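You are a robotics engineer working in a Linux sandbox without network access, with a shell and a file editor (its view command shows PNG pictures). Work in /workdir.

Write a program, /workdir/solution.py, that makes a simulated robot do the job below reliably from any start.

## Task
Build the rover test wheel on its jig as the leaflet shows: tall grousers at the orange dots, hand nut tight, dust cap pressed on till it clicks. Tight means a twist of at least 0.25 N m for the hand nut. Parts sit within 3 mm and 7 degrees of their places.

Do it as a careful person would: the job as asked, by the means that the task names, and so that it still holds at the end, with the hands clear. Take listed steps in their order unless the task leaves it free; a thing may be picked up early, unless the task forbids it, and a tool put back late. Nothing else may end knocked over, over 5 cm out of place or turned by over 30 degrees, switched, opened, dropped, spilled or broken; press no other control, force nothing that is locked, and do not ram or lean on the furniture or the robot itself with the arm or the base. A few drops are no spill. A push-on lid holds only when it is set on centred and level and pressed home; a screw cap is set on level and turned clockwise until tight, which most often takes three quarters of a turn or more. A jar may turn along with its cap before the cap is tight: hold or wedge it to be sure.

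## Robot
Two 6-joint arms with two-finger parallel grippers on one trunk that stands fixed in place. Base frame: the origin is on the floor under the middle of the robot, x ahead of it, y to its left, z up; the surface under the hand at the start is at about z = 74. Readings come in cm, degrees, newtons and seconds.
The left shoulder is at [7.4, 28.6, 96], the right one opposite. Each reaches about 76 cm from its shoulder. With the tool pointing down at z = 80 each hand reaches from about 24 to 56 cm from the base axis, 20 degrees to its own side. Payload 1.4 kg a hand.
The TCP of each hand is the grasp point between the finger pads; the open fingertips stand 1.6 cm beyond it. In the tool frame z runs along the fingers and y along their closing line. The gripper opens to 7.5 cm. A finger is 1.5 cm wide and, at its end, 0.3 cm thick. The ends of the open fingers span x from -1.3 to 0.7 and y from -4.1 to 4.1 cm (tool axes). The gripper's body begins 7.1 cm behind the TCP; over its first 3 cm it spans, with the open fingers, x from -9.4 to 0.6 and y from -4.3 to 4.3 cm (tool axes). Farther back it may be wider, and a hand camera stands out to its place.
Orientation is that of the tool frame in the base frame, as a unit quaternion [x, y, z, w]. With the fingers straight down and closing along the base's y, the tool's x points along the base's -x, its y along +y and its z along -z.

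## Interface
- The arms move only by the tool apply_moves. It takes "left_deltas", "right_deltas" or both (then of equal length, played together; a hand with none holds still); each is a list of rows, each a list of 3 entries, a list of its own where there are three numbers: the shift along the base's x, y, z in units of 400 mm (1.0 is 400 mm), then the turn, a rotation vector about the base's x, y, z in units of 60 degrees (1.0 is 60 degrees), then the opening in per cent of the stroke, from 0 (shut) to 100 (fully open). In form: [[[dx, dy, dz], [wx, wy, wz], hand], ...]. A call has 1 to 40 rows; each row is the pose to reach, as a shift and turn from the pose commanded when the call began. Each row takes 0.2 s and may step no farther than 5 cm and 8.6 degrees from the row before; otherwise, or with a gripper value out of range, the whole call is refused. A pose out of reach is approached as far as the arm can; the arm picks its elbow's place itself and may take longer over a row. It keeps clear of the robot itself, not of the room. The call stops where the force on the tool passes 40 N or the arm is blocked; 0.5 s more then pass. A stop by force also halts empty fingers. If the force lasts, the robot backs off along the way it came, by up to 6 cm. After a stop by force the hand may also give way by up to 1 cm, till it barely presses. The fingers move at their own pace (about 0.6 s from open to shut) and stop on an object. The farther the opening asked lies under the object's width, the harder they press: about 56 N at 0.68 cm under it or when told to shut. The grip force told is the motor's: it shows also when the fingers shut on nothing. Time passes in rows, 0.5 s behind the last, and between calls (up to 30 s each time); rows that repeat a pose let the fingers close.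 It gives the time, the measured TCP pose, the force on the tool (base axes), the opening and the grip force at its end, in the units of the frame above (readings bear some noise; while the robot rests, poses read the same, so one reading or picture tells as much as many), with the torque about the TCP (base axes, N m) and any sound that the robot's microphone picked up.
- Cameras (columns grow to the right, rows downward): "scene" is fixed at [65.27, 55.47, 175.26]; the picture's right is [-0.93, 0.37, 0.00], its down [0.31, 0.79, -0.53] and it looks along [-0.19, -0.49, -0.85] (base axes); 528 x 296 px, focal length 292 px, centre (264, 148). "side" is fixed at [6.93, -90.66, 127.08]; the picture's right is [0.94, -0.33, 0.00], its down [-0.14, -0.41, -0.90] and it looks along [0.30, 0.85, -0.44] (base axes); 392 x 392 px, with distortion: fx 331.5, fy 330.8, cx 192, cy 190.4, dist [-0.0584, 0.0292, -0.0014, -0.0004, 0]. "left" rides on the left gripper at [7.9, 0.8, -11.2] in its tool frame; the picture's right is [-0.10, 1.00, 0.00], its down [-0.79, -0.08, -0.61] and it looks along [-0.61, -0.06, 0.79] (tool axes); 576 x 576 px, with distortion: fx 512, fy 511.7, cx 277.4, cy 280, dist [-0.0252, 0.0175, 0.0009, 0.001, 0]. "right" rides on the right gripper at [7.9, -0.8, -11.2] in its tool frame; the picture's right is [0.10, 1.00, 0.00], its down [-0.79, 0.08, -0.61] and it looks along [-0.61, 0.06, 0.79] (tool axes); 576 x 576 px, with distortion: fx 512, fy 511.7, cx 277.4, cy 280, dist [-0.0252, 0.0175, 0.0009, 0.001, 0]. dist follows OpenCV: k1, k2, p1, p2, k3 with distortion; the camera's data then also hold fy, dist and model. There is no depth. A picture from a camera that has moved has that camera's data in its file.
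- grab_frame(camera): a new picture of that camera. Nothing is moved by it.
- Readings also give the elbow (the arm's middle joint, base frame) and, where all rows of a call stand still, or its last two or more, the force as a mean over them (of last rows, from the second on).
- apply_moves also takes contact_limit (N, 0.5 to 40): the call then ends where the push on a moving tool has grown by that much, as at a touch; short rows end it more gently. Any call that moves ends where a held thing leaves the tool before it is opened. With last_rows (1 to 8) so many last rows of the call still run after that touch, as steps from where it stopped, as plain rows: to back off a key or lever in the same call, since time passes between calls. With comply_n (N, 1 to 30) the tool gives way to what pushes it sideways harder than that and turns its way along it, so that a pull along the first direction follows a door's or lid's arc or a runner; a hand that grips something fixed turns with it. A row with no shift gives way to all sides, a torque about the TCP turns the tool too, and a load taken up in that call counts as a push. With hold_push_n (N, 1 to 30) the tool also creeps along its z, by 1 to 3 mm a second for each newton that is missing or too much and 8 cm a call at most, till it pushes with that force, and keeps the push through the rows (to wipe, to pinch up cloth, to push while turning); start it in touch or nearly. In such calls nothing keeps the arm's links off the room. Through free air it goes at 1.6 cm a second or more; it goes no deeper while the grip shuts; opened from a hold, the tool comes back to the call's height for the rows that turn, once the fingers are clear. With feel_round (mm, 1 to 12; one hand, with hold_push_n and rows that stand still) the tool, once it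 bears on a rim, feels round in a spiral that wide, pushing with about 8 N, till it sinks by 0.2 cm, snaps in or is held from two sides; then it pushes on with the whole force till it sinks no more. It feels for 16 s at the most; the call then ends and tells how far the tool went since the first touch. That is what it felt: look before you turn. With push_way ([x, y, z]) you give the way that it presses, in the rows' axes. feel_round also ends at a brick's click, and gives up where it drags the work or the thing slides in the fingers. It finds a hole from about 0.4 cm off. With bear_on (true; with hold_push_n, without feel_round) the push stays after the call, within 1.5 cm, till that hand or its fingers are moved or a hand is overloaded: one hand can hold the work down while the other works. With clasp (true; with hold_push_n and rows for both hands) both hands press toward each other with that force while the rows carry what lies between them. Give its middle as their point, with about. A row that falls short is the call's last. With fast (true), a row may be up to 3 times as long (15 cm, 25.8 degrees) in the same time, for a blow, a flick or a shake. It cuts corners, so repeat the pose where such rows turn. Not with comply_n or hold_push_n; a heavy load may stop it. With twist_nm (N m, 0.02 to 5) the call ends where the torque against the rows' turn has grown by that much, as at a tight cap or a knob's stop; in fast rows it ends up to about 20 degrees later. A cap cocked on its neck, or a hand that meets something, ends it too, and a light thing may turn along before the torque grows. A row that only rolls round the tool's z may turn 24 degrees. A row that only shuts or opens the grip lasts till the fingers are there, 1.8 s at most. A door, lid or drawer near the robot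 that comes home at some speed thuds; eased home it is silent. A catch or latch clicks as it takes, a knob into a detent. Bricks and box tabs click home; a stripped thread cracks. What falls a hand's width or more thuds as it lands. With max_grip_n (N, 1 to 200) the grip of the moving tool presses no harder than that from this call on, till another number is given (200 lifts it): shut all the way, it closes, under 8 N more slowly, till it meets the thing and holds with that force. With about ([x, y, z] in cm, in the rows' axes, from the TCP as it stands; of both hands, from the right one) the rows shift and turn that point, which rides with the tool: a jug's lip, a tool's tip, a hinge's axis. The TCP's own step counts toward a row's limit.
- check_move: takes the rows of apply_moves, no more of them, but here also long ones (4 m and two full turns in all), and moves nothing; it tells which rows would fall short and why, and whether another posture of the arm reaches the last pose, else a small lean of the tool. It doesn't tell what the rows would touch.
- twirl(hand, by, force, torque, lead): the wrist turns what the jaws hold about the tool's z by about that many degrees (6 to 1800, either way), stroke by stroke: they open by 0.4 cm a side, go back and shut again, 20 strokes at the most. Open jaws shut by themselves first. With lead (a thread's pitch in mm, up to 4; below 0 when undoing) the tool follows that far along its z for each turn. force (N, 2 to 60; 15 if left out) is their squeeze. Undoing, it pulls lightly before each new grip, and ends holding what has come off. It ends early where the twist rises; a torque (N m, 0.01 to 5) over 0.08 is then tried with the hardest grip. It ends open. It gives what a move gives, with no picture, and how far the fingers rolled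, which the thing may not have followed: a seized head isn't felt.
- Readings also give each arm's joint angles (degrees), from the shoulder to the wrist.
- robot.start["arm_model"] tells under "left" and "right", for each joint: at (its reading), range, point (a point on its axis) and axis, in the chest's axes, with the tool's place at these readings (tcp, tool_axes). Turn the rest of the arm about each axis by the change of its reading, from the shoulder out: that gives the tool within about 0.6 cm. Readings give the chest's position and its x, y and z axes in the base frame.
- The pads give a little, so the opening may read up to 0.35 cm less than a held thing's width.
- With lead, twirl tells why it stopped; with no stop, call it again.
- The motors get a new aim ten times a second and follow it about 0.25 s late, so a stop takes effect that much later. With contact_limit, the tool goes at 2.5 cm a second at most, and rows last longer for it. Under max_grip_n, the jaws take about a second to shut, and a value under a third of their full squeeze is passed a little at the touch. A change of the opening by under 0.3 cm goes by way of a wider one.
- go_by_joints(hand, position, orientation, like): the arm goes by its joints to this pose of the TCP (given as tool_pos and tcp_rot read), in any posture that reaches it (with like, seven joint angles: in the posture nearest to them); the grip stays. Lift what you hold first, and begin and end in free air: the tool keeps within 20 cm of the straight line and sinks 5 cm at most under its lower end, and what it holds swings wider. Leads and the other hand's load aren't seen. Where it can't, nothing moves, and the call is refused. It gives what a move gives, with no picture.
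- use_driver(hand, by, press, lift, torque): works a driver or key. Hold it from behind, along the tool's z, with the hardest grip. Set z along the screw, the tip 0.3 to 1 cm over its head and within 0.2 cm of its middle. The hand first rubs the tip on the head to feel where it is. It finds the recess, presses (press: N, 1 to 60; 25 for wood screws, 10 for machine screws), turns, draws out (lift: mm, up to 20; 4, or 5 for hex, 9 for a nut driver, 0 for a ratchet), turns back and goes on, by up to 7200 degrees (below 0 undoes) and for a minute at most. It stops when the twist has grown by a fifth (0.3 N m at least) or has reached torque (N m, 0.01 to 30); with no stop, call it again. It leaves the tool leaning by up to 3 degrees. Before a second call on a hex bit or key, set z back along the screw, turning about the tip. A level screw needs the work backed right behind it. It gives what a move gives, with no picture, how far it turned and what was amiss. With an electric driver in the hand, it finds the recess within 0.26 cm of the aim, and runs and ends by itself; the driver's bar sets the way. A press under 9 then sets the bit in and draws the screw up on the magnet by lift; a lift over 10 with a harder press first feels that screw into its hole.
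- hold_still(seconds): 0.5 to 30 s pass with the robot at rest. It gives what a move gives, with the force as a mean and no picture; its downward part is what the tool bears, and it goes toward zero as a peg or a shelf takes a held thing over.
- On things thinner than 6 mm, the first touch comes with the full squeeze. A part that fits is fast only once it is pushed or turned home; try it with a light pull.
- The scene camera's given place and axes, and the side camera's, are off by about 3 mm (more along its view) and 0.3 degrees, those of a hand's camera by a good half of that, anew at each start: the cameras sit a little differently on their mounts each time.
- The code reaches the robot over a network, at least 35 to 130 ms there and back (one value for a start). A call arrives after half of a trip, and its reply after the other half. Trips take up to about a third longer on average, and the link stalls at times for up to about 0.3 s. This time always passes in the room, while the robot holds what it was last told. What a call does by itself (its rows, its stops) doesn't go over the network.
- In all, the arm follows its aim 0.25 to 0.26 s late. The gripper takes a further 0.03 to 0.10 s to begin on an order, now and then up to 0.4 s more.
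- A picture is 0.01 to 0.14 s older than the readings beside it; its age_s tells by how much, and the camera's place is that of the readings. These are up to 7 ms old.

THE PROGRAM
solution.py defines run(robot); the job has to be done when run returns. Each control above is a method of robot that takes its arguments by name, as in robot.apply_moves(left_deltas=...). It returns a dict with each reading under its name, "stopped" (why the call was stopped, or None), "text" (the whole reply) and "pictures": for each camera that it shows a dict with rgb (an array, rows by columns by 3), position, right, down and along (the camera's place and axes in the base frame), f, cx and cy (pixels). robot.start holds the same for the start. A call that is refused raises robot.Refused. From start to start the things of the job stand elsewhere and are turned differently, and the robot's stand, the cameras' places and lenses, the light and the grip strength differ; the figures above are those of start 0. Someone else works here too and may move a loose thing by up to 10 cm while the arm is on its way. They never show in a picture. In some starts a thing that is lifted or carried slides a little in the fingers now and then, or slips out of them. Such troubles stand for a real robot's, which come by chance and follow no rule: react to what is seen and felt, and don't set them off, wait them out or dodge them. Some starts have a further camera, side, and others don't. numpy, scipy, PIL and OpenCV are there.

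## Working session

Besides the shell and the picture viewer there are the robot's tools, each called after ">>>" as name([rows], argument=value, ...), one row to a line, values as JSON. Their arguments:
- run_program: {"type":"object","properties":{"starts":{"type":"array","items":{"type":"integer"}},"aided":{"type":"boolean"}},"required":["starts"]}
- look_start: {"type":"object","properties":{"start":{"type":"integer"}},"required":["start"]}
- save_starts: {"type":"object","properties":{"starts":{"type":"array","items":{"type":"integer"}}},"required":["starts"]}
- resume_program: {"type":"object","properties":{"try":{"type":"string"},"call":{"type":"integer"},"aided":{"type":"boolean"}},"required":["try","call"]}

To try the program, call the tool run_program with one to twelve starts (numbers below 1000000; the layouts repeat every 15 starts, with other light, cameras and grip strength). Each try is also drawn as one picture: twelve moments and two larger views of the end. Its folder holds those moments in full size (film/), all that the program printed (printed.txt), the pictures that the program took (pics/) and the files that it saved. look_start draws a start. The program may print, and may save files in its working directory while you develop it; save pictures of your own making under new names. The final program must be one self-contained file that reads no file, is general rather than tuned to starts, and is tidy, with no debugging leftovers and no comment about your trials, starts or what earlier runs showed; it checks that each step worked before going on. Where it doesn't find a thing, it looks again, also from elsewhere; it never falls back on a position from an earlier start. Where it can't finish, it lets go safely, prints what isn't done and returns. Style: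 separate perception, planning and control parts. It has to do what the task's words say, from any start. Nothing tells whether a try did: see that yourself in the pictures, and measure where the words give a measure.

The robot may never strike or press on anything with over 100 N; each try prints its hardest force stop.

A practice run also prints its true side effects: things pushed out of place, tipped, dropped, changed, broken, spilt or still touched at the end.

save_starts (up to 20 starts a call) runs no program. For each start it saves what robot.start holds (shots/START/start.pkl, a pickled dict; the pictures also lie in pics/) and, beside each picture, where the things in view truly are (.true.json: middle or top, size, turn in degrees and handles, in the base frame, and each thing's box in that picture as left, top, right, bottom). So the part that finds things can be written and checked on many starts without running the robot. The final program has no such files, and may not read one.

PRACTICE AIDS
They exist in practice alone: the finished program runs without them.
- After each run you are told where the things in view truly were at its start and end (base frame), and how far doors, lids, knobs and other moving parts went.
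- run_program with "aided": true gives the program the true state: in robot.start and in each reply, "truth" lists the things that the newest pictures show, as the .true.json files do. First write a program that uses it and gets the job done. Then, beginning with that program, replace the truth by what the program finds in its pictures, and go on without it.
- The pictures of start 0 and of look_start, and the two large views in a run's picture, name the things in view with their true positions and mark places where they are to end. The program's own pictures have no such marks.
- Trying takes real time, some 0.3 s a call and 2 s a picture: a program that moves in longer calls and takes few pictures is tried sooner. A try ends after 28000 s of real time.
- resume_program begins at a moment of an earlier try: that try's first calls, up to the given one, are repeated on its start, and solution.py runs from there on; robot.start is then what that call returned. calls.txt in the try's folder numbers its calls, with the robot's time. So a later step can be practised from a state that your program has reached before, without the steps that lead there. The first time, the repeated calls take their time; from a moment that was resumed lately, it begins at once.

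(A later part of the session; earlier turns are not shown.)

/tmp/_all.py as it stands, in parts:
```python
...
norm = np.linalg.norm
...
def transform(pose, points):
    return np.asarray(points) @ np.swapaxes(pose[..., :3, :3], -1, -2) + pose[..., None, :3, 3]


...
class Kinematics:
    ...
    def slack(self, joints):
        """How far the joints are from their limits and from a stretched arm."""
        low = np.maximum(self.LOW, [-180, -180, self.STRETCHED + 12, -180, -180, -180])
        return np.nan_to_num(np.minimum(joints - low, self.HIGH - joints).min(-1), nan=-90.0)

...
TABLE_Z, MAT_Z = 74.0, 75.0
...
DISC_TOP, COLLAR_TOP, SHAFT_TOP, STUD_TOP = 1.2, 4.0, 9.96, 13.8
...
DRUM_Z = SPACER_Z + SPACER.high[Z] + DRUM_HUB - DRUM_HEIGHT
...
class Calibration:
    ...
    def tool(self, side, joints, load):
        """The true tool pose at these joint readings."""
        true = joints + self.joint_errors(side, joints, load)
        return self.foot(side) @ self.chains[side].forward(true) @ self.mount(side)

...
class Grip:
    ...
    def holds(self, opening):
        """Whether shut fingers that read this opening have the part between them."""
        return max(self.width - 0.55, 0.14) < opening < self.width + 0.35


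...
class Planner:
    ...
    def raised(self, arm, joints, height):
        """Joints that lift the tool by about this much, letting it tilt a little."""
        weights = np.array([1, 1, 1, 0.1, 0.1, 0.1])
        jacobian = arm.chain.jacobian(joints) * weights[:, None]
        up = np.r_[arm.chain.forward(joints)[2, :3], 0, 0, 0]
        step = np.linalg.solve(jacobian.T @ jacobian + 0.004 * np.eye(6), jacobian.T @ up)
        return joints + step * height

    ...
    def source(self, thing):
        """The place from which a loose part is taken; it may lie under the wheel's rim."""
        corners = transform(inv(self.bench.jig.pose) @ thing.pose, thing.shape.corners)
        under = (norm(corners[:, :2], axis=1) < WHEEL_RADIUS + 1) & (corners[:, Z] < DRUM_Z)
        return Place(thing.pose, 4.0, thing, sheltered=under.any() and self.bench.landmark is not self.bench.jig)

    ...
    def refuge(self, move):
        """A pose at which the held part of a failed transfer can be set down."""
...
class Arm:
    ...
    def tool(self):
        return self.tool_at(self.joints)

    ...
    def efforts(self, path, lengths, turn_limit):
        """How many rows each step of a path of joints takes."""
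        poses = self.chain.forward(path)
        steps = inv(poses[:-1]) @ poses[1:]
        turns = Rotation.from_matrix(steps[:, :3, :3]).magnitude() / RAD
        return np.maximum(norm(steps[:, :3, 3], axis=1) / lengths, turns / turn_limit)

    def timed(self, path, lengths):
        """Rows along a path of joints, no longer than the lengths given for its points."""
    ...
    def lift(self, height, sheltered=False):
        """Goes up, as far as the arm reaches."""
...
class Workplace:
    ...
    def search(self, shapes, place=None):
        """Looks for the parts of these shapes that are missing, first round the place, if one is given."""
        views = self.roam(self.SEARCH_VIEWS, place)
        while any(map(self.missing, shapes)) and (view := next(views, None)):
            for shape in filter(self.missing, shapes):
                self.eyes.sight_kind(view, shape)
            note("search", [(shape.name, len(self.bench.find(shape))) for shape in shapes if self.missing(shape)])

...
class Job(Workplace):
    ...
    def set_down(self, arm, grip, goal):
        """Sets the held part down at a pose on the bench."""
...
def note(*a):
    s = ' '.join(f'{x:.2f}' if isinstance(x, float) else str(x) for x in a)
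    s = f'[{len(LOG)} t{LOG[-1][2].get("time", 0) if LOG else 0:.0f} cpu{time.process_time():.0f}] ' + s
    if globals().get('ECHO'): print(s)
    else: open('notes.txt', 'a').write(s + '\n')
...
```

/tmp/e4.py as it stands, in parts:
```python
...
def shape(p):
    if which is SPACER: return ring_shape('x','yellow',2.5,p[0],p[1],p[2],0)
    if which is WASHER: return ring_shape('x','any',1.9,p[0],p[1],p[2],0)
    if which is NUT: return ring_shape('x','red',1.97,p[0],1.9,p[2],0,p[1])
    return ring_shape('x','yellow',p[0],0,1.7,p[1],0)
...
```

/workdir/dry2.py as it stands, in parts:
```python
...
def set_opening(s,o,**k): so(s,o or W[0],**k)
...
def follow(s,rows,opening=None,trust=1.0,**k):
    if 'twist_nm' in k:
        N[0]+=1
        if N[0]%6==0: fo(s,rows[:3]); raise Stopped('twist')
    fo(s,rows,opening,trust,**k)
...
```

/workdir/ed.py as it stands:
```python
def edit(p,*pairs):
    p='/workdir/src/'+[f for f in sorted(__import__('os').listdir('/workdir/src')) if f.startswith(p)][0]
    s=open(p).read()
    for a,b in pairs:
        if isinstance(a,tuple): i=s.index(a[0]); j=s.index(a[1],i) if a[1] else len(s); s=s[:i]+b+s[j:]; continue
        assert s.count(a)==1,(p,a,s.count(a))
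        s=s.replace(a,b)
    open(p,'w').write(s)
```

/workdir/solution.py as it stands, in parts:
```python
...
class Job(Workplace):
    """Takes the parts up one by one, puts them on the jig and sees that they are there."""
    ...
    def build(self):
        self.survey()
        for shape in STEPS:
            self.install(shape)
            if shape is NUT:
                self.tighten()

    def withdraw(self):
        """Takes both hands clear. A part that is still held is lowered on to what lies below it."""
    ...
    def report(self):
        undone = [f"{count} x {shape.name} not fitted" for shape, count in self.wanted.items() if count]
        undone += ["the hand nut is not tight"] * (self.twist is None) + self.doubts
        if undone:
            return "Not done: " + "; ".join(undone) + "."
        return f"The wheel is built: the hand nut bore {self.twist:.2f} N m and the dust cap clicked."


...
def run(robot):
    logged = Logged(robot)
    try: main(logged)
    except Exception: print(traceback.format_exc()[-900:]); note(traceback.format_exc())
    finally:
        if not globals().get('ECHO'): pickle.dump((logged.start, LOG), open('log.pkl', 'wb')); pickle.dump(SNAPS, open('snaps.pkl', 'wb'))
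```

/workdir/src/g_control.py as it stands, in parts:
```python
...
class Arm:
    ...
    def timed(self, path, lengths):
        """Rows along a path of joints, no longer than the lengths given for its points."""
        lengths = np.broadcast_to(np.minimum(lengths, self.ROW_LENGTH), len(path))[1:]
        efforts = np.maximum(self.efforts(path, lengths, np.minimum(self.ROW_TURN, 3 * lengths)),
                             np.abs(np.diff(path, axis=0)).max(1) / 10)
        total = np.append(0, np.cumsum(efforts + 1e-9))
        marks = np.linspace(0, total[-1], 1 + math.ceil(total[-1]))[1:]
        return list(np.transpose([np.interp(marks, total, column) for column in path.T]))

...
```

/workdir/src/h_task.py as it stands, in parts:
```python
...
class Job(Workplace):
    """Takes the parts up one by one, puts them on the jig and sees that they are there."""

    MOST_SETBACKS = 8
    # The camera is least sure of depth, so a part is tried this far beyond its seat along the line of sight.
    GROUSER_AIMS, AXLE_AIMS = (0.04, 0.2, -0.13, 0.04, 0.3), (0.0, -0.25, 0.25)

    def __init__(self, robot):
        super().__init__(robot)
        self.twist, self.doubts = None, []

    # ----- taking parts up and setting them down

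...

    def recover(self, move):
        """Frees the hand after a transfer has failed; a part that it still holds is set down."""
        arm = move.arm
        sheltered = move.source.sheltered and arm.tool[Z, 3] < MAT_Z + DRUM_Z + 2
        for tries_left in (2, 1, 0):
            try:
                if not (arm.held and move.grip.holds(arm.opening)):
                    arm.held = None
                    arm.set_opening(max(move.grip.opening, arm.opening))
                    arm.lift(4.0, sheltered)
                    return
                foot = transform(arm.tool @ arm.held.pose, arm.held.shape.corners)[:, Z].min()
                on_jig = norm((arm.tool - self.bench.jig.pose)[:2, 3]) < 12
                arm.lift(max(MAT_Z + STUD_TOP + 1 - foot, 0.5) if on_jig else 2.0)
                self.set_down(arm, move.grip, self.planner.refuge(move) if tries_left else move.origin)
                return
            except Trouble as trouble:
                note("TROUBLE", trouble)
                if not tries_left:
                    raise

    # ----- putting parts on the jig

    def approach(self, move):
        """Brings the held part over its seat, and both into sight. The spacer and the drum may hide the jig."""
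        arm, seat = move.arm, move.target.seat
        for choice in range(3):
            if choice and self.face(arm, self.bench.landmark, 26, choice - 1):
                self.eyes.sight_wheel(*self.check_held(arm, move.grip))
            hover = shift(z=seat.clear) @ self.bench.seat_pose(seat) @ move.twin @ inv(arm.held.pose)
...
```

```bash
cd /workdir && python - <<'E'
from ed import edit
edit('g',('''        efforts = np.maximum(self.efforts(path, lengths, np.minimum(self.ROW_TURN, 3 * lengths)),
                             np.abs(np.diff(path, axis=0)).max(1) / 10)
''','''        efforts = np.maximum(self.efforts(path, lengths, np.minimum(self.ROW_TURN, 3 * lengths)),
                             np.abs(np.diff(path, axis=0)).max(1) / np.clip(3 * lengths, 4, 10))
'''))
edit('h',(('    def recover(self, move):','    # ----- putting parts on the jig'),'''    def pull_out(self, arm, height, sheltered, straight):
        """Lifts a hand that may be caught. Unless it has to go straight, it may tilt, which spares the arm's reach."""
        if straight:
            arm.lift(height, sheltered)
        else:
            path = np.linspace(arm.joints, self.planner.raised(arm, arm.joints, height), 8)
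            arm.follow(arm.timed(path[np.cumprod(arm.chain.slack(path) > 0) > 0], 0.8) or [arm.joints], trust=0.5)

    def recover(self, move):
        """Frees the hand after a transfer has failed; a part that it still holds is set down."""
        arm = move.arm
        sheltered = move.source.sheltered and arm.tool[Z, 3] < MAT_Z + DRUM_Z + 2
        for attempt in range(1, self.MOST_RECOVERIES + 1):
            try:
                if not (arm.held and move.grip.holds(arm.opening)):
                    arm.held = None
                    arm.set_opening(max(move.grip.opening, arm.opening))
                    self.pull_out(arm, 4.0, sheltered, attempt % 2)
                    return
                foot = transform(arm.tool @ arm.held.pose, arm.held.shape.corners)[:, Z].min()
                on_jig = norm((arm.tool - self.bench.jig.pose)[:2, 3]) < 12
                height = max(MAT_Z + STUD_TOP + 1 - foot, 0.5) if on_jig else 2.0
                self.pull_out(arm, height, sheltered, attempt % 2)
                self.set_down(arm, move.grip, self.planner.refuge(move) if attempt < 4 else move.origin)
                return
            except Trouble as trouble:
                note("TROUBLE", trouble)
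                if attempt == self.MOST_RECOVERIES:
                    raise

'''),('    MOST_SETBACKS = 8\n','    MOST_SETBACKS, MOST_RECOVERIES = 8, 6\n'))
E
cat dry2.py | head -60; time python dry2.py 2>&1 | tail -20
```

```text
import sys
sys.argv=['x']; exec(open('/workdir/dry.py').read().split("if __name__")[0])
ECHO=False; note=lambda *a:print(*a) if 'TROUBLE' in str(a[0]) else None
Eyes.sight_kind=lambda s,v,shape,near=None: s.bench.find(shape)
Eyes.sight_held=lambda *a:True; Eyes.sight_wheel=lambda *a:True; Eyes.sight_holders=lambda *a:None; Eyes.sight_seated=lambda *a:0.0
so=Arm.set_opening
W=[0]
def set_opening(s,o,**k): so(s,o or W[0],**k)
Arm.set_opening=set_opening
pk=Job.pick
def pick(s,m): W[0]=m.grip.width; pk(s,m)
Job.pick=pick
fo=Arm.follow; N=[0]
def follow(s,rows,opening=None,trust=1.0,**k):
    if 'twist_nm' in k:
        N[0]+=1
        if N[0]%6==0: fo(s,rows[:3]); raise Stopped('twist')
    fo(s,rows,opening,trust,**k)
Arm.follow=follow
Arm.twist=lambda s,p: (N.append(0),0.1 if N[0]%6 else .1*(len(N)%12))[1]
pr=Arm.press; S=[0]
Arm.press=lambda s,f:(pr(s,f),f>10 and s.link.sounds.append("snap"))[0]
for s in (0,1):
    job=make(s); t0=time.process_time()
    try:
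        job.survey=lambda *a,**k:None; job.build(); job.withdraw(); print(job.report())
    except Trouble as e: print(e)
    print(s,job.link.robot.t,time.process_time()-t0)
The wheel is built: the hand nut bore 0.60 N m and the dust cap clicked.
0 466.00000000000034 13.01589626
The wheel is built: the hand nut bore 0.60 N m and the dust cap clicked.
1 520.0000000000003 12.507553289
real	0m24.478s
user	0m26.318s
sys	0m0.115s
```

```bash
cd /workdir && python - <<'E'
from ed import edit
edit('h',('''            path = np.linspace(arm.joints, self.planner.raised(arm, arm.joints, height), 8)
            arm.follow(arm.timed(path[np.cumprod(arm.chain.slack(path) > 0) > 0], 0.8) or [arm.joints], trust=0.5)
''','''            goal = np.clip(self.planner.raised(arm, arm.joints, height), arm.chain.LOW + 1, arm.chain.HIGH - 1)
            arm.follow(arm.timed(np.linspace(arm.joints, goal, 8), 0.8), trust=0.5)
'''),(('def run(robot):',None),'''def run(robot):
    try:
        job = Job(robot)
    except Trouble as trouble:
        print(f"Not done: the wheel is not begun, since {trouble}.")
        return
    try:
        job.build()
    except Trouble as trouble:
        print(f"Stopped: {trouble}.")
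    finally:
        job.withdraw()
        print(job.report())
'''))
E
time python regress.py N 021_start31 021_start38 2>&1 | tail -8; rm -rf /tmp/src_026; cp -r src /tmp/src_026; python -c "import dev; dev.build()"; python -m py_compile solution.py
```

```text
021_start31 178 left short grouser [-0.05 -0.28 -0.22] -4
021_start38 168 left tall grouser [-0.   -0.01  0.04] 179
43 median abs [0.03 0.05 0.04 0.  ] rms [ 0.06  0.08  0.07 27.36] 0.4932930691297664
real	0m21.763s
user	0m25.479s
sys	0m0.350s
```

>>> run_program(starts=[110,111,112,113,114,115,116,117,118,119,120,121])

```text
start 110: the program ran to its end; ended at 973 s after 454 calls; force stops 0; side effects: none; picture: runs/026_start110/film.png
truly, at the start (base frame, cm): hub spacer middle [29.7, 35.5, 75.8], turned -125.0 degrees; wheel drum middle [50.1, 39.4, 78.0], turned 10.0 degrees; tall grouser middle [34.1, 1.4, 77.8], turned -105.0 degrees; short grouser middle [33.9, -6.7, 77.8], turned 44.0 degrees; tall grouser middle [33.4, 14.7, 77.8], turned -125.0 degrees; short grouser middle [38.1, -16.6, 77.8], turned 113.0 degrees; tall grouser middle [25.4, 21.5, 75.5], turned 151.0 degrees; short grouser middle [32.3, -20.3, 77.8], turned 171.0 degrees; tall grouser middle [38.8, 20.7, 77.8], turned 155.0 degrees; short grouser middle [32.1, -25.8, 77.8], turned -139.0 degrees; tall grouser middle [30.6, 26.5, 77.8], turned -168.0 degrees; short grouser middle [32.3, -38.5, 77.8], turned -34.0 degrees; wheel cover middle [49.9, -38.1, 75.8], turned -54.0 degrees; thick washer middle [58.0, -20.3, 76.3], turned -90.0 degrees; hand nut middle [48.8, -17.6, 75.9], turned 24.0 degrees; dust cap middle [40.9, 16.3, 75.8], turned 15.0 degrees
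truly, at the end (base frame, cm): hub spacer middle [50.5, -1.7, 79.8], turned 143.0 degrees; wheel drum middle [50.5, -1.8, 80.6], turned -20.0 degrees; tall grouser middle [53.1, -10.9, 80.7], turned -74.0 degrees; short grouser middle [58.0, 3.2, 80.7], turned 33.0 degrees; tall grouser middle [42.6, -7.0, 80.7], turned -146.0 degrees; short grouser middle [48.1, 6.9, 80.7], turned 106.0 degrees; tall grouser middle [60.0, -2.1, 80.7], turned -2.0 degrees; short grouser middle [41.5, -1.4, 80.7], turned 178.0 degrees; tall grouser middle [53.8, 7.1, 80.7], turned 70.0 degrees; short grouser middle [57.6, -7.3, 80.7], turned -38.0 degrees; tall grouser middle [43.1, 4.2, 80.7], turned 142.0 degrees; short grouser middle [47.3, -10.2, 80.7], turned -111.0 degrees; wheel cover middle [50.5, -1.7, 84.4], turned -20.0 degrees; thick washer middle [50.5, -1.7, 85.4], turned -81.0 degrees; hand nut middle [50.5, -1.8, 86.7], turned -58.0 degrees; dust cap middle [50.5, -1.8, 88.7], turned 1.0 degrees
The wheel is built: the hand nut bore 0.70 N m and the dust cap clicked.

start 111: the program ran to its end; ended at 883 s after 409 calls; force stops 0; side effects: none; picture: runs/026_start111/film.png
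truly, at the start (base frame, cm): hub spacer middle [30.1, 40.7, 75.8], turned 11.0 degrees; wheel drum middle [47.0, 37.7, 78.0], turned -90.0 degrees; tall grouser middle [27.8, 11.7, 77.8], turned -1.0 degrees; short grouser middle [31.0, -4.4, 77.8], turned 8.0 degrees; tall grouser middle [35.4, 22.1, 77.8], turned 31.0 degrees; short grouser middle [29.2, -10.8, 77.8], turned -12.0 degrees; tall grouser middle [24.6, 24.2, 77.8], turned -113.0 degrees; short grouser middle [38.3, -17.8, 77.8], turned 114.0 degrees; tall grouser middle [34.8, 33.1, 77.8], turned -140.0 degrees; short grouser middle [34.6, -23.7, 77.8], turned -115.0 degrees; tall grouser middle [29.2, 35.2, 77.8], turned 180.0 degrees; short grouser middle [29.8, -26.6, 77.8], turned -134.0 degrees; wheel cover middle [45.2, -40.2, 75.8], turned -37.0 degrees; thick washer middle [53.0, -15.3, 76.3], turned -90.0 degrees; hand nut middle [46.4, -19.5, 75.9], turned 143.0 degrees; dust cap middle [41.1, 18.0, 75.8], turned 179.0 degrees
truly, at the end (base frame, cm): hub spacer middle [45.5, 3.3, 79.8], turned -79.0 degrees; wheel drum middle [45.5, 3.2, 80.6], turned -164.0 degrees; tall grouser middle [48.2, -5.9, 80.7], turned -74.0 degrees; short grouser middle [53.0, 8.3, 80.7], turned 34.0 degrees; tall grouser middle [55.0, 2.9, 80.7], turned -2.0 degrees; short grouser middle [43.0, 11.9, 80.7], turned 106.0 degrees; tall grouser middle [38.0, 9.0, 80.7], turned 142.0 degrees; short grouser middle [36.5, 3.5, 80.7], turned 178.0 degrees; short grouser middle [52.7, -2.3, 80.7], turned -38.0 degrees; tall grouser middle [48.7, 12.1, 80.7], turned 70.0 degrees; short grouser middle [42.5, -5.3, 80.7], turned -110.0 degrees; wheel cover middle [45.5, 3.2, 84.4], turned -19.0 degrees; thick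 washer middle [45.4, 3.2, 85.5], turned -63.0 degrees; hand nut middle [45.5, 3.2, 86.7], turned 93.0 degrees; dust cap middle [45.5, 3.2, 88.7], turned 150.0 degrees
The wheel is built: the hand nut bore 0.57 N m and the dust cap clicked.

start 112: the program ran to its end; ended at 988 s after 454 calls; force stops 0; side effects: none; picture: runs/026_start112/film.png
truly, at the start (base frame, cm): hub spacer middle [57.2, 24.4, 75.8], turned 74.0 degrees; wheel drum middle [52.0, 42.7, 78.0], turned -90.0 degrees; tall grouser middle [44.7, 21.3, 77.8], turned -128.0 degrees; short grouser middle [26.2, 1.8, 74.5], turned 49.0 degrees; tall grouser middle [31.9, 24.6, 77.8], turned -1.0 degrees; short grouser middle [32.9, -3.9, 77.8], turned 129.0 degrees; tall grouser middle [39.9, 29.1, 77.8], turned 121.0 degrees; short grouser middle [38.9, -17.3, 77.8], turned -73.0 degrees; tall grouser middle [29.7, 33.5, 77.8], turned -60.0 degrees; short grouser middle [31.4, -21.3, 77.8], turned -16.0 degrees; tall grouser middle [36.4, 43.3, 77.8], turned -24.0 degrees; short grouser middle [38.6, -28.0, 77.8], turned 14.0 degrees; wheel cover middle [53.3, -29.6, 75.8], turned -75.0 degrees; thick washer middle [58.0, -10.3, 76.3], turned -90.0 degrees; hand nut middle [46.4, -11.9, 75.9], turned -24.0 degrees; dust cap middle [48.9, 26.4, 75.8], turned 177.0 degrees
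truly, at the end (base frame, cm): hub spacer middle [50.6, 8.3, 79.8], turned 41.0 degrees; wheel drum middle [50.5, 8.2, 80.6], turned -162.0 degrees; tall grouser middle [42.8, 13.7, 80.7], turned 144.0 degrees; short grouser middle [57.8, 3.0, 80.7], turned -34.0 degrees; tall grouser middle [53.5, -0.8, 80.7], turned -72.0 degrees; short grouser middle [47.6, 16.8, 80.7], turned 108.0 degrees; tall grouser middle [53.4, 17.2, 80.7], turned 72.0 degrees; short grouser middle [47.8, -0.4, 80.7], turned -108.0 degrees; tall grouser middle [42.9, 2.6, 80.7], turned -144.0 degrees; short grouser middle [57.7, 13.6, 80.7], turned 37.0 degrees; tall grouser middle [59.9, 8.3, 80.7], turned 0.0 degrees; short grouser middle [41.5, 8.1, 80.7], turned -178.0 degrees; wheel cover middle [50.5, 8.2, 84.4], turned -19.0 degrees; thick washer middle [50.4, 8.2, 85.5], turned -62.0 degrees; hand nut middle [50.5, 8.2, 86.7], turned -81.0 degrees; dust cap middle [50.5, 8.2, 88.7], turned 145.0 degrees
The wheel is built: the hand nut bore 0.56 N m and the dust cap clicked.

start 113: the program ran to its end; ended at 978 s after 431 calls; force stops 0; side effects: none; picture: runs/026_start113/film.png
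truly, at the start (base frame, cm): hub spacer middle [40.3, 12.5, 75.8], turned 145.0 degrees; wheel drum middle [43.0, 34.8, 78.0], turned 175.0 degrees; tall grouser middle [20.9, 3.8, 74.5], turned 93.0 degrees; short grouser middle [29.7, -7.3, 77.8], turned 152.0 degrees; tall grouser middle [25.7, 11.6, 77.8], turned -18.0 degrees; short grouser middle [30.9, -15.2, 77.8], turned 149.0 degrees; tall grouser middle [35.1, 21.7, 77.8], turned -89.0 degrees; short grouser middle [22.6, -24.2, 76.8], turned -167.0 degrees; tall grouser middle [22.7, 26.7, 76.8], turned 70.0 degrees; short grouser middle [29.7, -28.3, 77.8], turned -180.0 degrees; tall grouser middle [24.9, 35.0, 77.8], turned 85.0 degrees; short grouser middle [22.3, -30.5, 76.8], turned 89.0 degrees; wheel cover middle [39.5, -42.6, 75.8], turned -15.0 degrees; thick washer middle [53.0, -20.3, 76.3], turned -90.0 degrees; hand nut middle [38.2, -22.1, 75.9], turned 138.0 degrees; dust cap middle [42.8, 20.6, 75.8], turned -38.0 degrees
truly, at the end (base frame, cm): hub spacer middle [45.5, -1.7, 79.8], turned 130.0 degrees; wheel drum middle [45.5, -1.8, 80.6], turned 125.0 degrees; tall grouser middle [55.0, -1.9, 80.7], turned -1.0 degrees; short grouser middle [42.9, 6.8, 80.7], turned 108.0 degrees; tall grouser middle [48.4, -10.8, 80.7], turned -73.0 degrees; short grouser middle [36.5, -1.6, 80.7], turned 179.0 degrees; tall grouser middle [37.8, -7.2, 80.7], turned -145.0 degrees; short grouser middle [42.6, -10.3, 80.7], turned -109.0 degrees; tall grouser middle [38.0, 3.9, 80.7], turned 143.0 degrees; short grouser middle [52.8, -7.1, 80.7], turned -36.0 degrees; tall grouser middle [48.6, 7.2, 80.7], turned 71.0 degrees; short grouser middle [52.9, 3.5, 80.7], turned 36.0 degrees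; wheel cover middle [45.5, -1.8, 84.4], turned 53.0 degrees; thick washer middle [45.4, -1.7, 85.5], turned -47.0 degrees; hand nut middle [45.5, -1.8, 86.7], turned 97.0 degrees; dust cap middle [45.5, -1.8, 88.7], turned -68.0 degrees
The wheel is built: the hand nut bore 0.57 N m and the dust cap clicked.

start 114: the program ran to its end; ended at 1063 s after 484 calls; force stops 0; side effects: none; picture: runs/026_start114/film.png
truly, at the start (base frame, cm): hub spacer middle [57.1, 26.5, 75.8], turned 109.0 degrees; wheel drum middle [51.8, 46.3, 78.0], turned -19.0 degrees; tall grouser middle [36.5, 12.3, 77.8], turned 96.0 degrees; short grouser middle [29.4, -3.5, 77.8], turned -7.0 degrees; tall grouser middle [40.8, 20.2, 77.8], turned -168.0 degrees; short grouser middle [40.8, -8.7, 77.8], turned -82.0 degrees; tall grouser middle [39.9, 24.1, 77.8], turned 128.0 degrees; short grouser middle [30.8, -10.7, 77.8], turned 81.0 degrees; tall grouser middle [32.7, 32.0, 77.8], turned 162.0 degrees; short grouser middle [25.3, -17.2, 74.5], turned -72.0 degrees; tall grouser middle [37.6, 37.7, 77.8], turned 18.0 degrees; short grouser middle [39.7, -16.8, 77.8], turned 127.0 degrees; wheel cover middle [54.2, -30.8, 75.8], turned -91.0 degrees; thick washer middle [58.0, -10.3, 76.3], turned -90.0 degrees; hand nut middle [51.5, -13.1, 75.9], turned -171.0 degrees; dust cap middle [46.3, 28.4, 75.8], turned -85.0 degrees
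truly, at the end (base frame, cm): hub spacer middle [50.5, 8.3, 79.8], turned 76.0 degrees; wheel drum middle [50.5, 8.2, 80.6], turned -91.0 degrees; tall grouser middle [53.6, 17.2, 80.7], turned 71.0 degrees; short grouser middle [57.9, 13.4, 80.7], turned 35.0 degrees; tall grouser middle [42.8, 2.8, 80.7], turned -145.0 degrees; short grouser middle [47.5, -0.3, 80.7], turned -109.0 degrees; tall grouser middle [53.3, -0.8, 80.7], turned -73.0 degrees; short grouser middle [47.9, 16.9, 80.7], turned 107.0 degrees; tall grouser middle [43.0, 13.9, 80.7], turned 143.0 degrees; short grouser middle [57.7, 2.8, 80.7], turned -37.0 degrees; tall grouser middle [60.0, 8.1, 80.7], turned -1.0 degrees; short grouser middle [41.5, 8.5, 80.7], turned 179.0 degrees; wheel cover middle [50.5, 8.2, 84.4], turned -19.0 degrees; thick washer middle [50.4, 8.2, 85.4], turned -65.0 degrees; hand nut middle [50.5, 8.2, 86.7], turned 126.0 degrees; dust cap middle [50.5, 8.2, 88.7], turned -115.0 degrees
The wheel is built: the hand nut bore 0.61 N m and the dust cap clicked.

start 115: the program ran to its end; ended at 980 s after 448 calls; force stops 0; side effects: none; picture: runs/026_start115/film.png
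truly, at the start (base frame, cm): hub spacer middle [56.1, 19.2, 75.8], turned -127.0 degrees; wheel drum middle [50.5, 36.8, 78.0], turned -51.0 degrees; tall grouser middle [37.8, 0.0, 77.8], turned -46.0 degrees; short grouser middle [36.3, -11.8, 77.8], turned -56.0 degrees; tall grouser middle [31.8, 9.4, 77.8], turned 94.0 degrees; short grouser middle [43.2, -19.2, 77.8], turned 163.0 degrees; tall grouser middle [43.1, 14.3, 77.8], turned -171.0 degrees; short grouser middle [25.3, -24.6, 75.0], turned 167.0 degrees; tall grouser middle [42.4, 21.8, 77.8], turned 31.0 degrees; short grouser middle [33.1, -31.9, 77.8], turned 27.0 degrees; tall grouser middle [34.4, 31.4, 77.8], turned 175.0 degrees; short grouser middle [32.2, -43.1, 77.8], turned 91.0 degrees; wheel cover middle [47.6, -50.3, 75.8], turned 152.0 degrees; thick washer middle [58.0, -25.3, 76.3], turned -90.0 degrees; hand nut middle [49.4, -20.7, 75.9], turned -31.0 degrees; dust cap middle [48.7, 15.5, 75.8], turned 15.0 degrees
truly, at the end (base frame, cm): hub spacer middle [50.4, -6.7, 79.8], turned -130.0 degrees; wheel drum middle [50.5, -6.8, 80.6], turned -90.0 degrees; tall grouser middle [53.4, -15.8, 80.7], turned -72.0 degrees; short grouser middle [57.8, -12.1, 80.7], turned -36.0 degrees; tall grouser middle [60.0, -6.8, 80.7], turned 0.0 degrees; short grouser middle [47.7, -15.4, 80.7], turned -108.0 degrees; tall grouser middle [42.9, -12.3, 80.7], turned -144.0 degrees; short grouser middle [57.8, -1.5, 80.7], turned 36.0 degrees; tall grouser middle [53.5, 2.2, 80.7], turned 72.0 degrees; short grouser middle [47.8, 1.8, 80.7], turned 108.0 degrees; tall grouser middle [42.9, -1.2, 80.7], turned 144.0 degrees; short grouser middle [41.5, -6.8, 80.7], turned 180.0 degrees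; wheel cover middle [50.5, -6.8, 84.4], turned -163.0 degrees; thick washer middle [50.5, -6.7, 85.4], turned -63.0 degrees; hand nut middle [50.5, -6.8, 86.7], turned -155.0 degrees; dust cap middle [50.5, -6.8, 88.7], turned -15.0 degrees
The wheel is built: the hand nut bore 0.57 N m and the dust cap clicked.

start 116: the program ran to its end; ended at 987 s after 469 calls; force stops 0; side effects: none; picture: runs/026_start116/film.png
truly, at the start (base frame, cm): hub spacer middle [61.9, 19.0, 75.8], turned -169.0 degrees; wheel drum middle [57.0, 37.7, 78.0], turned -90.0 degrees; tall grouser middle [48.0, 17.3, 77.8], turned -129.0 degrees; short grouser middle [39.9, 0.9, 77.8], turned -142.0 degrees; tall grouser middle [34.6, 19.2, 77.8], turned -30.0 degrees; short grouser middle [37.1, -11.7, 77.8], turned 73.0 degrees; tall grouser middle [40.8, 26.6, 77.8], turned -30.0 degrees; short grouser middle [36.6, -16.9, 77.8], turned 16.0 degrees; tall grouser middle [36.5, 29.4, 77.8], turned -117.0 degrees; short grouser middle [32.6, -23.1, 76.8], turned -164.0 degrees; tall grouser middle [42.2, 45.9, 77.8], turned 90.0 degrees; short grouser middle [32.0, -27.6, 76.8], turned -78.0 degrees; wheel cover middle [56.7, -40.7, 75.8], turned -147.0 degrees; thick washer middle [63.0, -15.3, 76.3], turned -90.0 degrees; hand nut middle [54.5, -15.3, 75.9], turned 90.0 degrees; dust cap middle [51.5, 21.2, 75.8], turned 90.0 degrees
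truly, at the end (base frame, cm): hub spacer middle [55.5, 3.3, 79.8], turned 171.0 degrees; wheel drum middle [55.4, 3.3, 80.6], turned -164.0 degrees; tall grouser middle [47.6, -2.0, 80.7], turned -146.0 degrees; short grouser middle [46.4, 3.6, 80.7], turned 178.0 degrees; tall grouser middle [58.1, -5.7, 80.7], turned -74.0 degrees; tall grouser middle [64.9, 3.1, 80.7], turned -2.0 degrees; short grouser middle [62.9, 8.4, 80.7], turned 34.0 degrees; tall grouser middle [48.0, 9.1, 80.7], turned 142.0 degrees; short grouser middle [52.4, -5.1, 80.7], turned -110.0 degrees; tall grouser middle [58.6, 12.2, 80.7], turned 70.0 degrees; wheel cover middle [55.4, 3.3, 84.4], turned -93.0 degrees; thick washer middle [55.5, 3.3, 85.4], turned -92.0 degrees; hand nut middle [55.4, 3.3, 86.7], turned 7.0 degrees; dust cap middle [55.4, 3.3, 88.7], turned 74.0 degrees
The wheel is built: the hand nut bore 0.61 N m and the dust cap clicked.

start 117: the program ran to its end; ended at 947 s after 441 calls; force stops 0; side effects: none; picture: runs/026_start117/film.png
truly, at the start (base frame, cm): hub spacer middle [38.4, 22.1, 75.8], turned 83.0 degrees; wheel drum middle [53.7, 38.3, 78.0], turned -90.0 degrees; tall grouser middle [31.5, 11.0, 77.8], turned -49.0 degrees; short grouser middle [35.7, 0.5, 77.8], turned -160.0 degrees; tall grouser middle [32.4, 23.9, 77.8], turned -50.0 degrees; short grouser middle [30.8, -15.8, 77.8], turned 130.0 degrees; tall grouser middle [39.1, 27.7, 77.8], turned 13.0 degrees; short grouser middle [29.9, -20.6, 77.8], turned -172.0 degrees; tall grouser middle [37.2, 32.2, 77.8], turned 9.0 degrees; short grouser middle [27.1, -25.3, 76.8], turned -179.0 degrees; tall grouser middle [40.4, 36.9, 77.8], turned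 93.0 degrees; short grouser middle [31.7, -28.3, 77.8], turned -169.0 degrees; wheel cover middle [53.0, -36.5, 75.8], turned -160.0 degrees; thick washer middle [58.0, -15.3, 76.3], turned -90.0 degrees; hand nut middle [44.3, -16.8, 75.9], turned -4.0 degrees; dust cap middle [48.9, 24.2, 75.8], turned 55.0 degrees
truly, at the end (base frame, cm): hub spacer middle [50.5, 3.2, 79.8], turned -173.0 degrees; wheel drum middle [50.5, 3.2, 80.6], turned -163.0 degrees; tall grouser middle [53.2, -5.8, 80.7], turned -73.0 degrees; short grouser middle [41.5, 3.4, 80.7], turned 177.0 degrees; tall grouser middle [42.7, -2.1, 80.7], turned -145.0 degrees; short grouser middle [47.9, 11.9, 80.7], turned 107.0 degrees; tall grouser middle [43.0, 9.0, 80.7], turned 143.0 degrees; short grouser middle [47.6, -5.3, 80.7], turned -109.0 degrees; tall grouser middle [60.0, 3.1, 80.7], turned -1.0 degrees; short grouser middle [57.9, 8.4, 80.7], turned 35.0 degrees; tall grouser middle [53.7, 12.1, 80.7], turned 71.0 degrees; short grouser middle [57.7, -2.2, 80.7], turned -37.0 degrees; wheel cover middle [50.5, 3.2, 84.4], turned -92.0 degrees; thick washer middle [50.5, 3.3, 85.4], turned -66.0 degrees; hand nut middle [50.5, 3.2, 86.7], turned -66.0 degrees; dust cap middle [50.5, 3.2, 88.7], turned 38.0 degrees
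The wheel is built: the hand nut bore 0.56 N m and the dust cap clicked.

start 118: the program ran to its end; ended at 1017 s after 491 calls; force stops 0; side effects: none; picture: runs/026_start118/film.png
truly, at the start (base frame, cm): hub spacer middle [56.7, 12.3, 75.8], turned -92.0 degrees; wheel drum middle [52.0, 32.7, 78.0], turned -90.0 degrees; tall grouser middle [40.5, 11.6, 77.8], turned 54.0 degrees; short grouser middle [30.1, -8.7, 77.8], turned -47.0 degrees; tall grouser middle [33.8, 15.1, 77.8], turned 55.0 degrees; short grouser middle [44.8, -17.4, 77.8], turned -14.0 degrees; tall grouser middle [45.2, 20.6, 77.8], turned 174.0 degrees; short grouser middle [41.6, -21.2, 77.8], turned -51.0 degrees; tall grouser middle [38.6, 23.8, 77.8], turned 27.0 degrees; short grouser middle [25.3, -32.3, 75.0], turned -145.0 degrees; tall grouser middle [30.4, 28.9, 77.8], turned 150.0 degrees; short grouser middle [32.5, -32.7, 77.8], turned -5.0 degrees; wheel cover middle [48.2, -36.6, 75.8], turned -78.0 degrees; thick washer middle [58.0, -20.3, 76.3], turned -90.0 degrees; hand nut middle [49.5, -20.3, 75.9], turned 90.0 degrees; dust cap middle [48.4, 15.2, 75.8], turned 102.0 degrees
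truly, at the end (base frame, cm): hub spacer middle [50.5, -1.7, 79.8], turned -107.0 degrees; wheel drum middle [50.5, -1.8, 80.6], turned -164.0 degrees; tall grouser middle [53.7, 7.1, 80.7], turned 70.0 degrees; short grouser middle [48.0, 6.9, 80.7], turned 106.0 degrees; tall grouser middle [60.0, -2.0, 80.7], turned -2.0 degrees; short grouser middle [47.5, -10.3, 80.7], turned -110.0 degrees; tall grouser middle [42.7, -7.1, 80.7], turned -146.0 degrees; short grouser middle [57.6, -7.3, 80.7], turned -38.0 degrees; tall grouser middle [53.2, -10.8, 80.7], turned -74.0 degrees; short grouser middle [58.0, 3.3, 80.7], turned 34.0 degrees; tall grouser middle [43.1, 4.0, 80.7], turned 142.0 degrees; short grouser middle [41.5, -1.5, 80.7], turned 178.0 degrees; wheel cover middle [50.5, -1.7, 84.4], turned -19.0 degrees; thick washer middle [50.5, -1.7, 85.4], turned -66.0 degrees; hand nut middle [50.5, -1.8, 86.7], turned 25.0 degrees; dust cap middle [50.5, -1.8, 88.7], turned 84.0 degrees
The wheel is built: the hand nut bore 0.63 N m and the dust cap clicked.

start 119: the program ran to its end; ended at 891 s after 409 calls; force stops 0; side effects: none; picture: runs/026_start119/film.png
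truly, at the start (base frame, cm): hub spacer middle [51.5, 32.1, 75.8], turned 85.0 degrees; wheel drum middle [47.0, 47.7, 78.0], turned -90.0 degrees; tall grouser middle [27.5, 22.1, 77.8], turned -9.0 degrees; short grouser middle [29.1, 8.0, 77.8], turned -147.0 degrees; tall grouser middle [33.5, 31.3, 77.8], turned -74.0 degrees; short grouser middle [39.5, -1.4, 77.8], turned 14.0 degrees; tall grouser middle [29.2, 34.2, 77.8], turned 180.0 degrees; short grouser middle [36.9, -6.0, 77.8], turned 23.0 degrees; tall grouser middle [27.0, 38.5, 77.8], turned -70.0 degrees; short grouser middle [27.4, -10.1, 77.8], turned -100.0 degrees; tall grouser middle [26.2, 46.6, 77.8], turned -90.0 degrees; short grouser middle [34.5, -20.6, 77.8], turned -31.0 degrees; wheel cover middle [47.0, -21.3, 75.8], turned -90.0 degrees; thick washer middle [53.0, -5.3, 76.3], turned -90.0 degrees; hand nut middle [47.2, -5.3, 75.9], turned 92.0 degrees; dust cap middle [41.5, 31.2, 75.8], turned 90.0 degrees
truly, at the end (base frame, cm): hub spacer middle [45.5, 13.3, 79.8], turned 67.0 degrees; wheel drum middle [45.5, 13.2, 80.6], turned -163.0 degrees; tall grouser middle [48.2, 4.2, 80.7], turned -73.0 degrees; short grouser middle [42.5, 4.7, 80.7], turned -109.0 degrees; tall grouser middle [37.8, 7.7, 80.7], turned -145.0 degrees; tall grouser middle [48.5, 22.2, 80.7], turned 71.0 degrees; short grouser middle [52.8, 18.5, 80.7], turned 35.0 degrees; tall grouser middle [54.9, 13.1, 80.7], turned -1.0 degrees; short grouser middle [36.4, 13.3, 80.7], turned 179.0 degrees; short grouser middle [52.7, 7.8, 80.7], turned -37.0 degrees; wheel cover middle [45.5, 13.2, 84.4], turned -19.0 degrees; thick washer middle [45.4, 13.3, 85.5], turned -79.0 degrees; hand nut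 middle [45.5, 13.2, 86.7], turned 37.0 degrees; dust cap middle [45.5, 13.2, 88.7], turned 74.0 degrees; wheel jig middle [45.5, 13.2, 81.9], turned -90.0 degrees; wheel kit board middle [41.0, 13.2, 75.2], turned -90.0 degrees
The wheel is built: the hand nut bore 0.55 N m and the dust cap clicked.

start 120: the program ran to its end; ended at 905 s after 402 calls; force stops 0; side effects: none; picture: runs/026_start120/film.png
truly, at the start (base frame, cm): hub spacer middle [29.5, -0.6, 75.8], turned -131.0 degrees; wheel drum middle [46.6, 38.4, 78.0], turned -111.0 degrees; tall grouser middle [26.5, 8.8, 77.8], turned -94.0 degrees; short grouser middle [32.4, -12.1, 77.8], turned 113.0 degrees; tall grouser middle [35.7, 17.1, 77.8], turned 169.0 degrees; short grouser middle [32.6, -19.2, 77.8], turned -139.0 degrees; tall grouser middle [23.0, 22.8, 76.8], turned 69.0 degrees; short grouser middle [29.7, -22.8, 77.8], turned -180.0 degrees; tall grouser middle [31.6, 25.6, 77.8], turned -67.0 degrees; short grouser middle [24.0, -26.2, 77.8], turned -171.0 degrees; tall grouser middle [32.3, 33.1, 77.8], turned -7.0 degrees; short grouser middle [32.9, -37.7, 77.8], turned -88.0 degrees; wheel cover middle [47.0, -36.3, 75.8], turned -90.0 degrees; thick washer middle [53.0, -20.3, 76.3], turned -90.0 degrees; hand nut middle [41.3, -20.1, 75.9], turned 11.0 degrees; dust cap middle [38.0, 11.7, 75.8], turned 94.0 degrees
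truly, at the end (base frame, cm): hub spacer middle [45.5, -1.7, 79.8], turned -162.0 degrees; wheel drum middle [45.5, -1.8, 80.6], turned -163.0 degrees; tall grouser middle [48.3, -10.8, 80.7], turned -73.0 degrees; short grouser middle [52.9, 3.4, 80.7], turned 35.0 degrees; tall grouser middle [48.6, 7.2, 80.7], turned 71.0 degrees; short grouser middle [36.5, -1.6, 80.7], turned 179.0 degrees; tall grouser middle [38.0, 3.9, 80.7], turned 143.0 degrees; short grouser middle [42.9, 6.8, 80.7], turned 107.0 degrees; tall grouser middle [54.9, -2.0, 80.7], turned -1.0 degrees; short grouser middle [42.5, -10.3, 80.7], turned -109.0 degrees; tall grouser middle [37.7, -7.2, 80.7], turned -145.0 degrees; short grouser middle [52.7, -7.2, 80.7], turned -38.0 degrees; wheel cover middle [45.5, -1.8, 84.4], turned -19.0 degrees; thick washer middle [45.4, -1.7, 85.5], turned -63.0 degrees; hand nut middle [45.5, -1.8, 86.7], turned -47.0 degrees; dust cap middle [45.5, -1.8, 88.7], turned 79.0 degrees
The wheel is built: the hand nut bore 0.56 N m and the dust cap clicked.

start 121: the program ran to its end; ended at 984 s after 454 calls; force stops 0; side effects: none; picture: runs/026_start121/film.png
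truly, at the start (base frame, cm): hub spacer middle [65.1, 22.5, 75.8], turned 98.0 degrees; wheel drum middle [49.8, 50.8, 78.0], turned 166.0 degrees; tall grouser middle [32.8, 19.5, 76.8], turned -86.0 degrees; short grouser middle [36.4, -2.9, 77.8], turned -18.0 degrees; tall grouser middle [39.2, 23.7, 77.8], turned 180.0 degrees; short grouser middle [37.6, -8.0, 77.8], turned 101.0 degrees; tall grouser middle [45.1, 25.7, 77.8], turned -75.0 degrees; short grouser middle [39.6, -12.8, 77.8], turned -180.0 degrees; tall grouser middle [43.8, 32.9, 77.8], turned -116.0 degrees; short grouser middle [31.0, -21.5, 74.5], turned -70.0 degrees; tall grouser middle [34.7, 45.5, 77.8], turned -90.0 degrees; short grouser middle [40.6, -27.6, 77.8], turned 23.0 degrees; wheel cover middle [53.3, -33.7, 75.8], turned 99.0 degrees; thick washer middle [63.0, -10.3, 76.3], turned -90.0 degrees; hand nut middle [56.1, -14.8, 75.9], turned 18.0 degrees; dust cap middle [51.0, 22.7, 75.8], turned 172.0 degrees
truly, at the end (base frame, cm): hub spacer middle [55.5, 8.3, 79.8], turned 68.0 degrees; wheel drum middle [55.5, 8.2, 80.6], turned 124.0 degrees; tall grouser middle [64.9, 7.9, 80.7], turned -2.0 degrees; short grouser middle [63.0, 13.2, 80.7], turned 34.0 degrees; tall grouser middle [58.8, 17.1, 80.7], turned 70.0 degrees; short grouser middle [53.1, 16.9, 80.7], turned 106.0 degrees; tall grouser middle [58.1, -0.9, 80.7], turned -74.0 degrees; short grouser middle [52.4, -0.3, 80.7], turned -110.0 degrees; tall grouser middle [48.1, 14.0, 80.7], turned 142.0 degrees; short grouser middle [62.5, 2.6, 80.7], turned -38.0 degrees; tall grouser middle [47.7, 2.9, 80.7], turned -146.0 degrees; short grouser middle [46.5, 8.6, 80.7], turned 177.0 degrees; wheel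 cover middle [55.5, 8.2, 84.4], turned 124.0 degrees; thick washer middle [55.5, 8.3, 85.4], turned -66.0 degrees; hand nut middle [55.5, 8.2, 86.7], turned -85.0 degrees; dust cap middle [55.5, 8.2, 88.7], turned 145.0 degrees
The wheel is built: the hand nut bore 0.72 N m and the dust cap clicked.
```

```bash
cd /workdir; for s in 110 111 112 113 114 115 116 117 118 119 120 121; do echo "== $s: $(grep -c FEEL runs/026_start$s/notes.txt) feels; standing max $(grep STANDING runs/026_start$s/notes.txt | awk '{print $NF}' | sort -g | tail -1)"; grep "TROUBLE\|SOUND\|SHOVED" runs/026_start$s/notes.txt | cut -c1-150; done; ls runs/026_start116/ runs/026_start116/film
```

```text
== 110: 0 feels; standing max 0.27
[449 t964 cpu115] SOUND ['heard: snap']
== 111: 0 feels; standing max 0.18
[404 t874 cpu111] SOUND ['heard: snap']
== 112: 0 feels; standing max 0.21
[449 t979 cpu122] SOUND ['heard: snap']
== 113: 1 feels; standing max 0.18
[426 t968 cpu124] SOUND ['heard: snap']
== 114: 0 feels; standing max 0.24
[270 t560 cpu93] TROUBLE the short grouser has slipped out of the fingers
[289 t595 cpu98] TROUBLE the short grouser has moved
[294 t608 cpu100] TROUBLE the short grouser has moved
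[299 t622 cpu101] TROUBLE the short grouser has moved
[304 t635 cpu103] TROUBLE the short grouser has moved
[479 t1054 cpu126] SOUND ['heard: snap']
== 115: 0 feels; standing max 0.15
[264 t546 cpu93] TROUBLE the fingers missed the short grouser
[443 t971 cpu118] SOUND ['heard: snap']
== 116: 1 feels; standing max 0.25
[413 t911 cpu118] TROUBLE the fingers missed the nut
[464 t978 cpu123] SOUND ['heard: snap']
== 117: 1 feels; standing max 0.19
[436 t939 cpu115] SOUND ['heard: snap']
== 118: 0 feels; standing max 0.18
[445 t946 cpu109] TROUBLE the fingers missed the nut
[486 t1008 cpu114] SOUND ['heard: snap']
== 119: 0 feels; standing max 0.20
[404 t882 cpu112] SOUND ['heard: snap']
== 120: 0 feels; standing max 0.33
[397 t896 cpu112] SOUND ['heard: snap']
== 121: 1 feels; standing max 0.18
[271 t548 cpu101] TROUBLE the short grouser has moved
[276 t561 cpu102] TROUBLE the short grouser has moved
[449 t975 cpu128] SOUND ['heard: snap']
runs/026_start116/:
calls.txt
film
film.png
log.pkl
notes.txt
pics
printed.txt
snaps.pkl
solution.py

runs/026_start116/film:
00_0s.png
01_44s.png
02_71s.png
03_108s.png
04_178s.png
05_252s.png
06_317s.png
07_435s.png
08_544s.png
09_754s.png
10_884s.png
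11_987s.png
```

View /workdir/runs/026_start116/film.png

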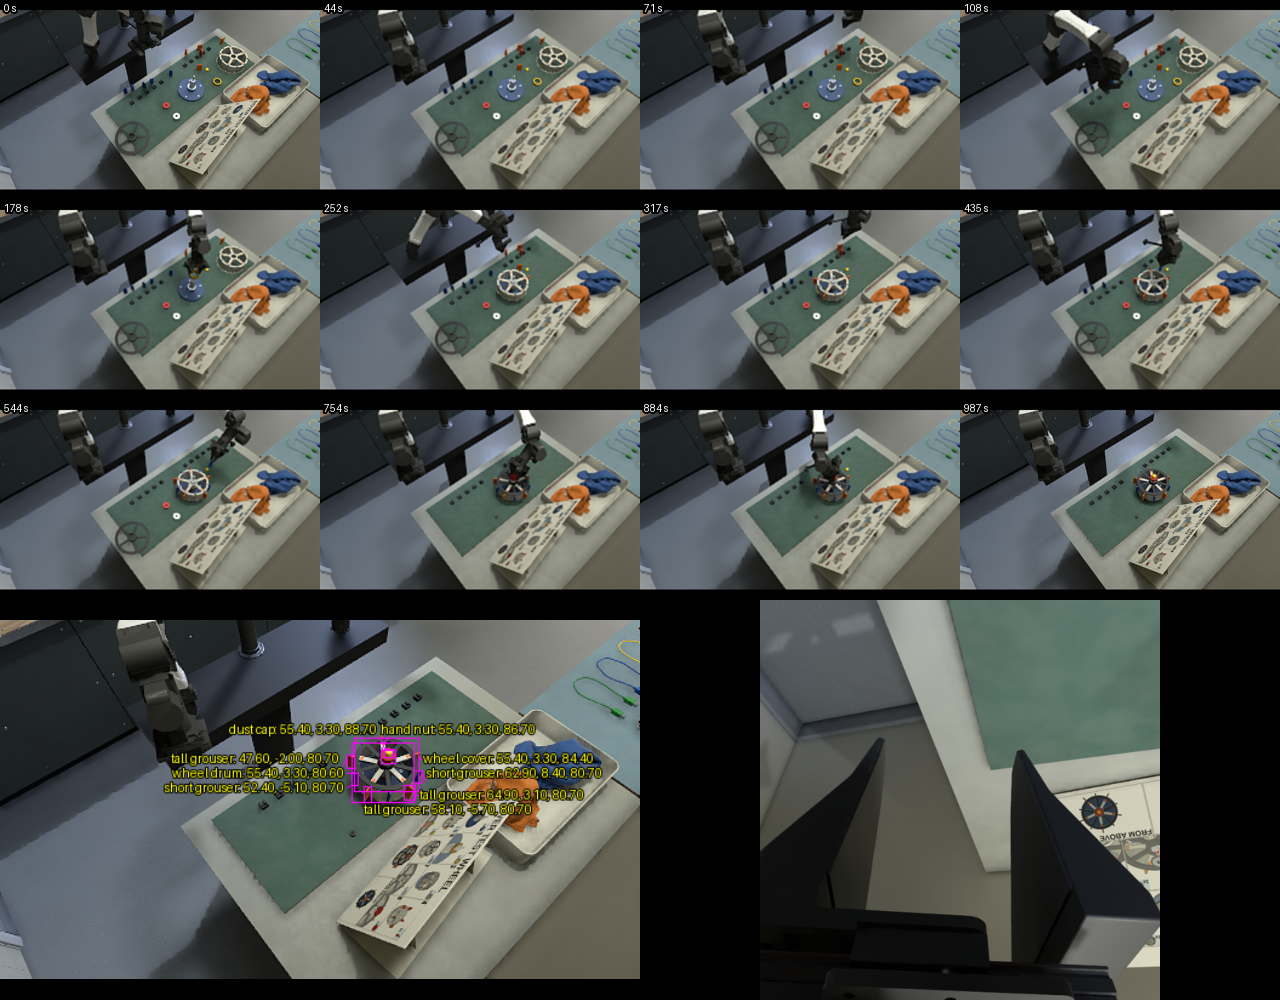

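```bash
cd /workdir && ls runs/026_start116/pics | sed -n '1,8p;200,204p'; head -5 runs/026_start116/calls.txt | cut -c1-200; grep -n "pick.*wheel cover" runs/026_start11[169]/notes.txt | cut -c1-120
```

```text
000_left.json
000_left.png
000_right.json
000_right.png
000_scene.json
000_scene.png
000_side.json
000_side.png
350_right.png
355_right.json
355_right.png
357_right.json
357_right.png
1 3.2 s apply_moves
2 6.7 s apply_moves
3 6.8 s grab_frame
4 10.5 s apply_moves
5 10.5 s grab_frame
runs/026_start111/notes.txt:323:[277 t568 cpu97] pick right wheel cover [ 45.42 -40.02  75.8 ] change [-0.03  0.02  0.01
runs/026_start116/notes.txt:321:[278 t572 cpu102] pick right wheel cover [ 56.68 -40.7   75.8 ] change [-0.15 -0.1  -0.0
runs/026_start119/notes.txt:311:[259 t538 cpu99] pick right wheel cover [ 47.08 -21.27  75.79] change [ 0.04  0.01  0.  
```

```bash
cd /workdir && cat > tops.py <<'E'
import sys,glob,cv2,numpy as np,re
rows=[]
for run in sys.argv[1:]:
    k=int(re.search(r'\[(\d+) ',[l for l in open(f'runs/{run}/notes.txt') if 'pick' in l and 'wheel cover' in l][0]).group(1))
    pics=sorted((int(f.split('/')[-1][:3]),f) for f in glob.glob(f'runs/{run}/pics/*.png'))
    before=[f for n,f in pics if n<k][-1:]; after=[f for n,f in pics if n>k]
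    w=int(re.search(r'\[(\d+) ',[l for l in open(f'runs/{run}/notes.txt') if 'pick' in l and 'washer' in l][0]).group(1))
    ims=[]
    for f in before+[[f for n,f in pics if n<w][-1],pics[-1][1]]:
        im=cv2.resize(cv2.imread(f),(430,430),interpolation=cv2.INTER_AREA); im=(255*(im/255)**.75).astype('uint8'); cv2.putText(im,run[4:]+' '+f.split('/')[-1],(5,20),0,.6,(0,255,255),2); ims.append(im)
    rows.append(np.hstack(ims))
cv2.imwrite('/tmp/sheet.png',np.vstack(rows))
E
python tops.py 026_start111 026_start116 026_start119
```

```text
(no output)
```

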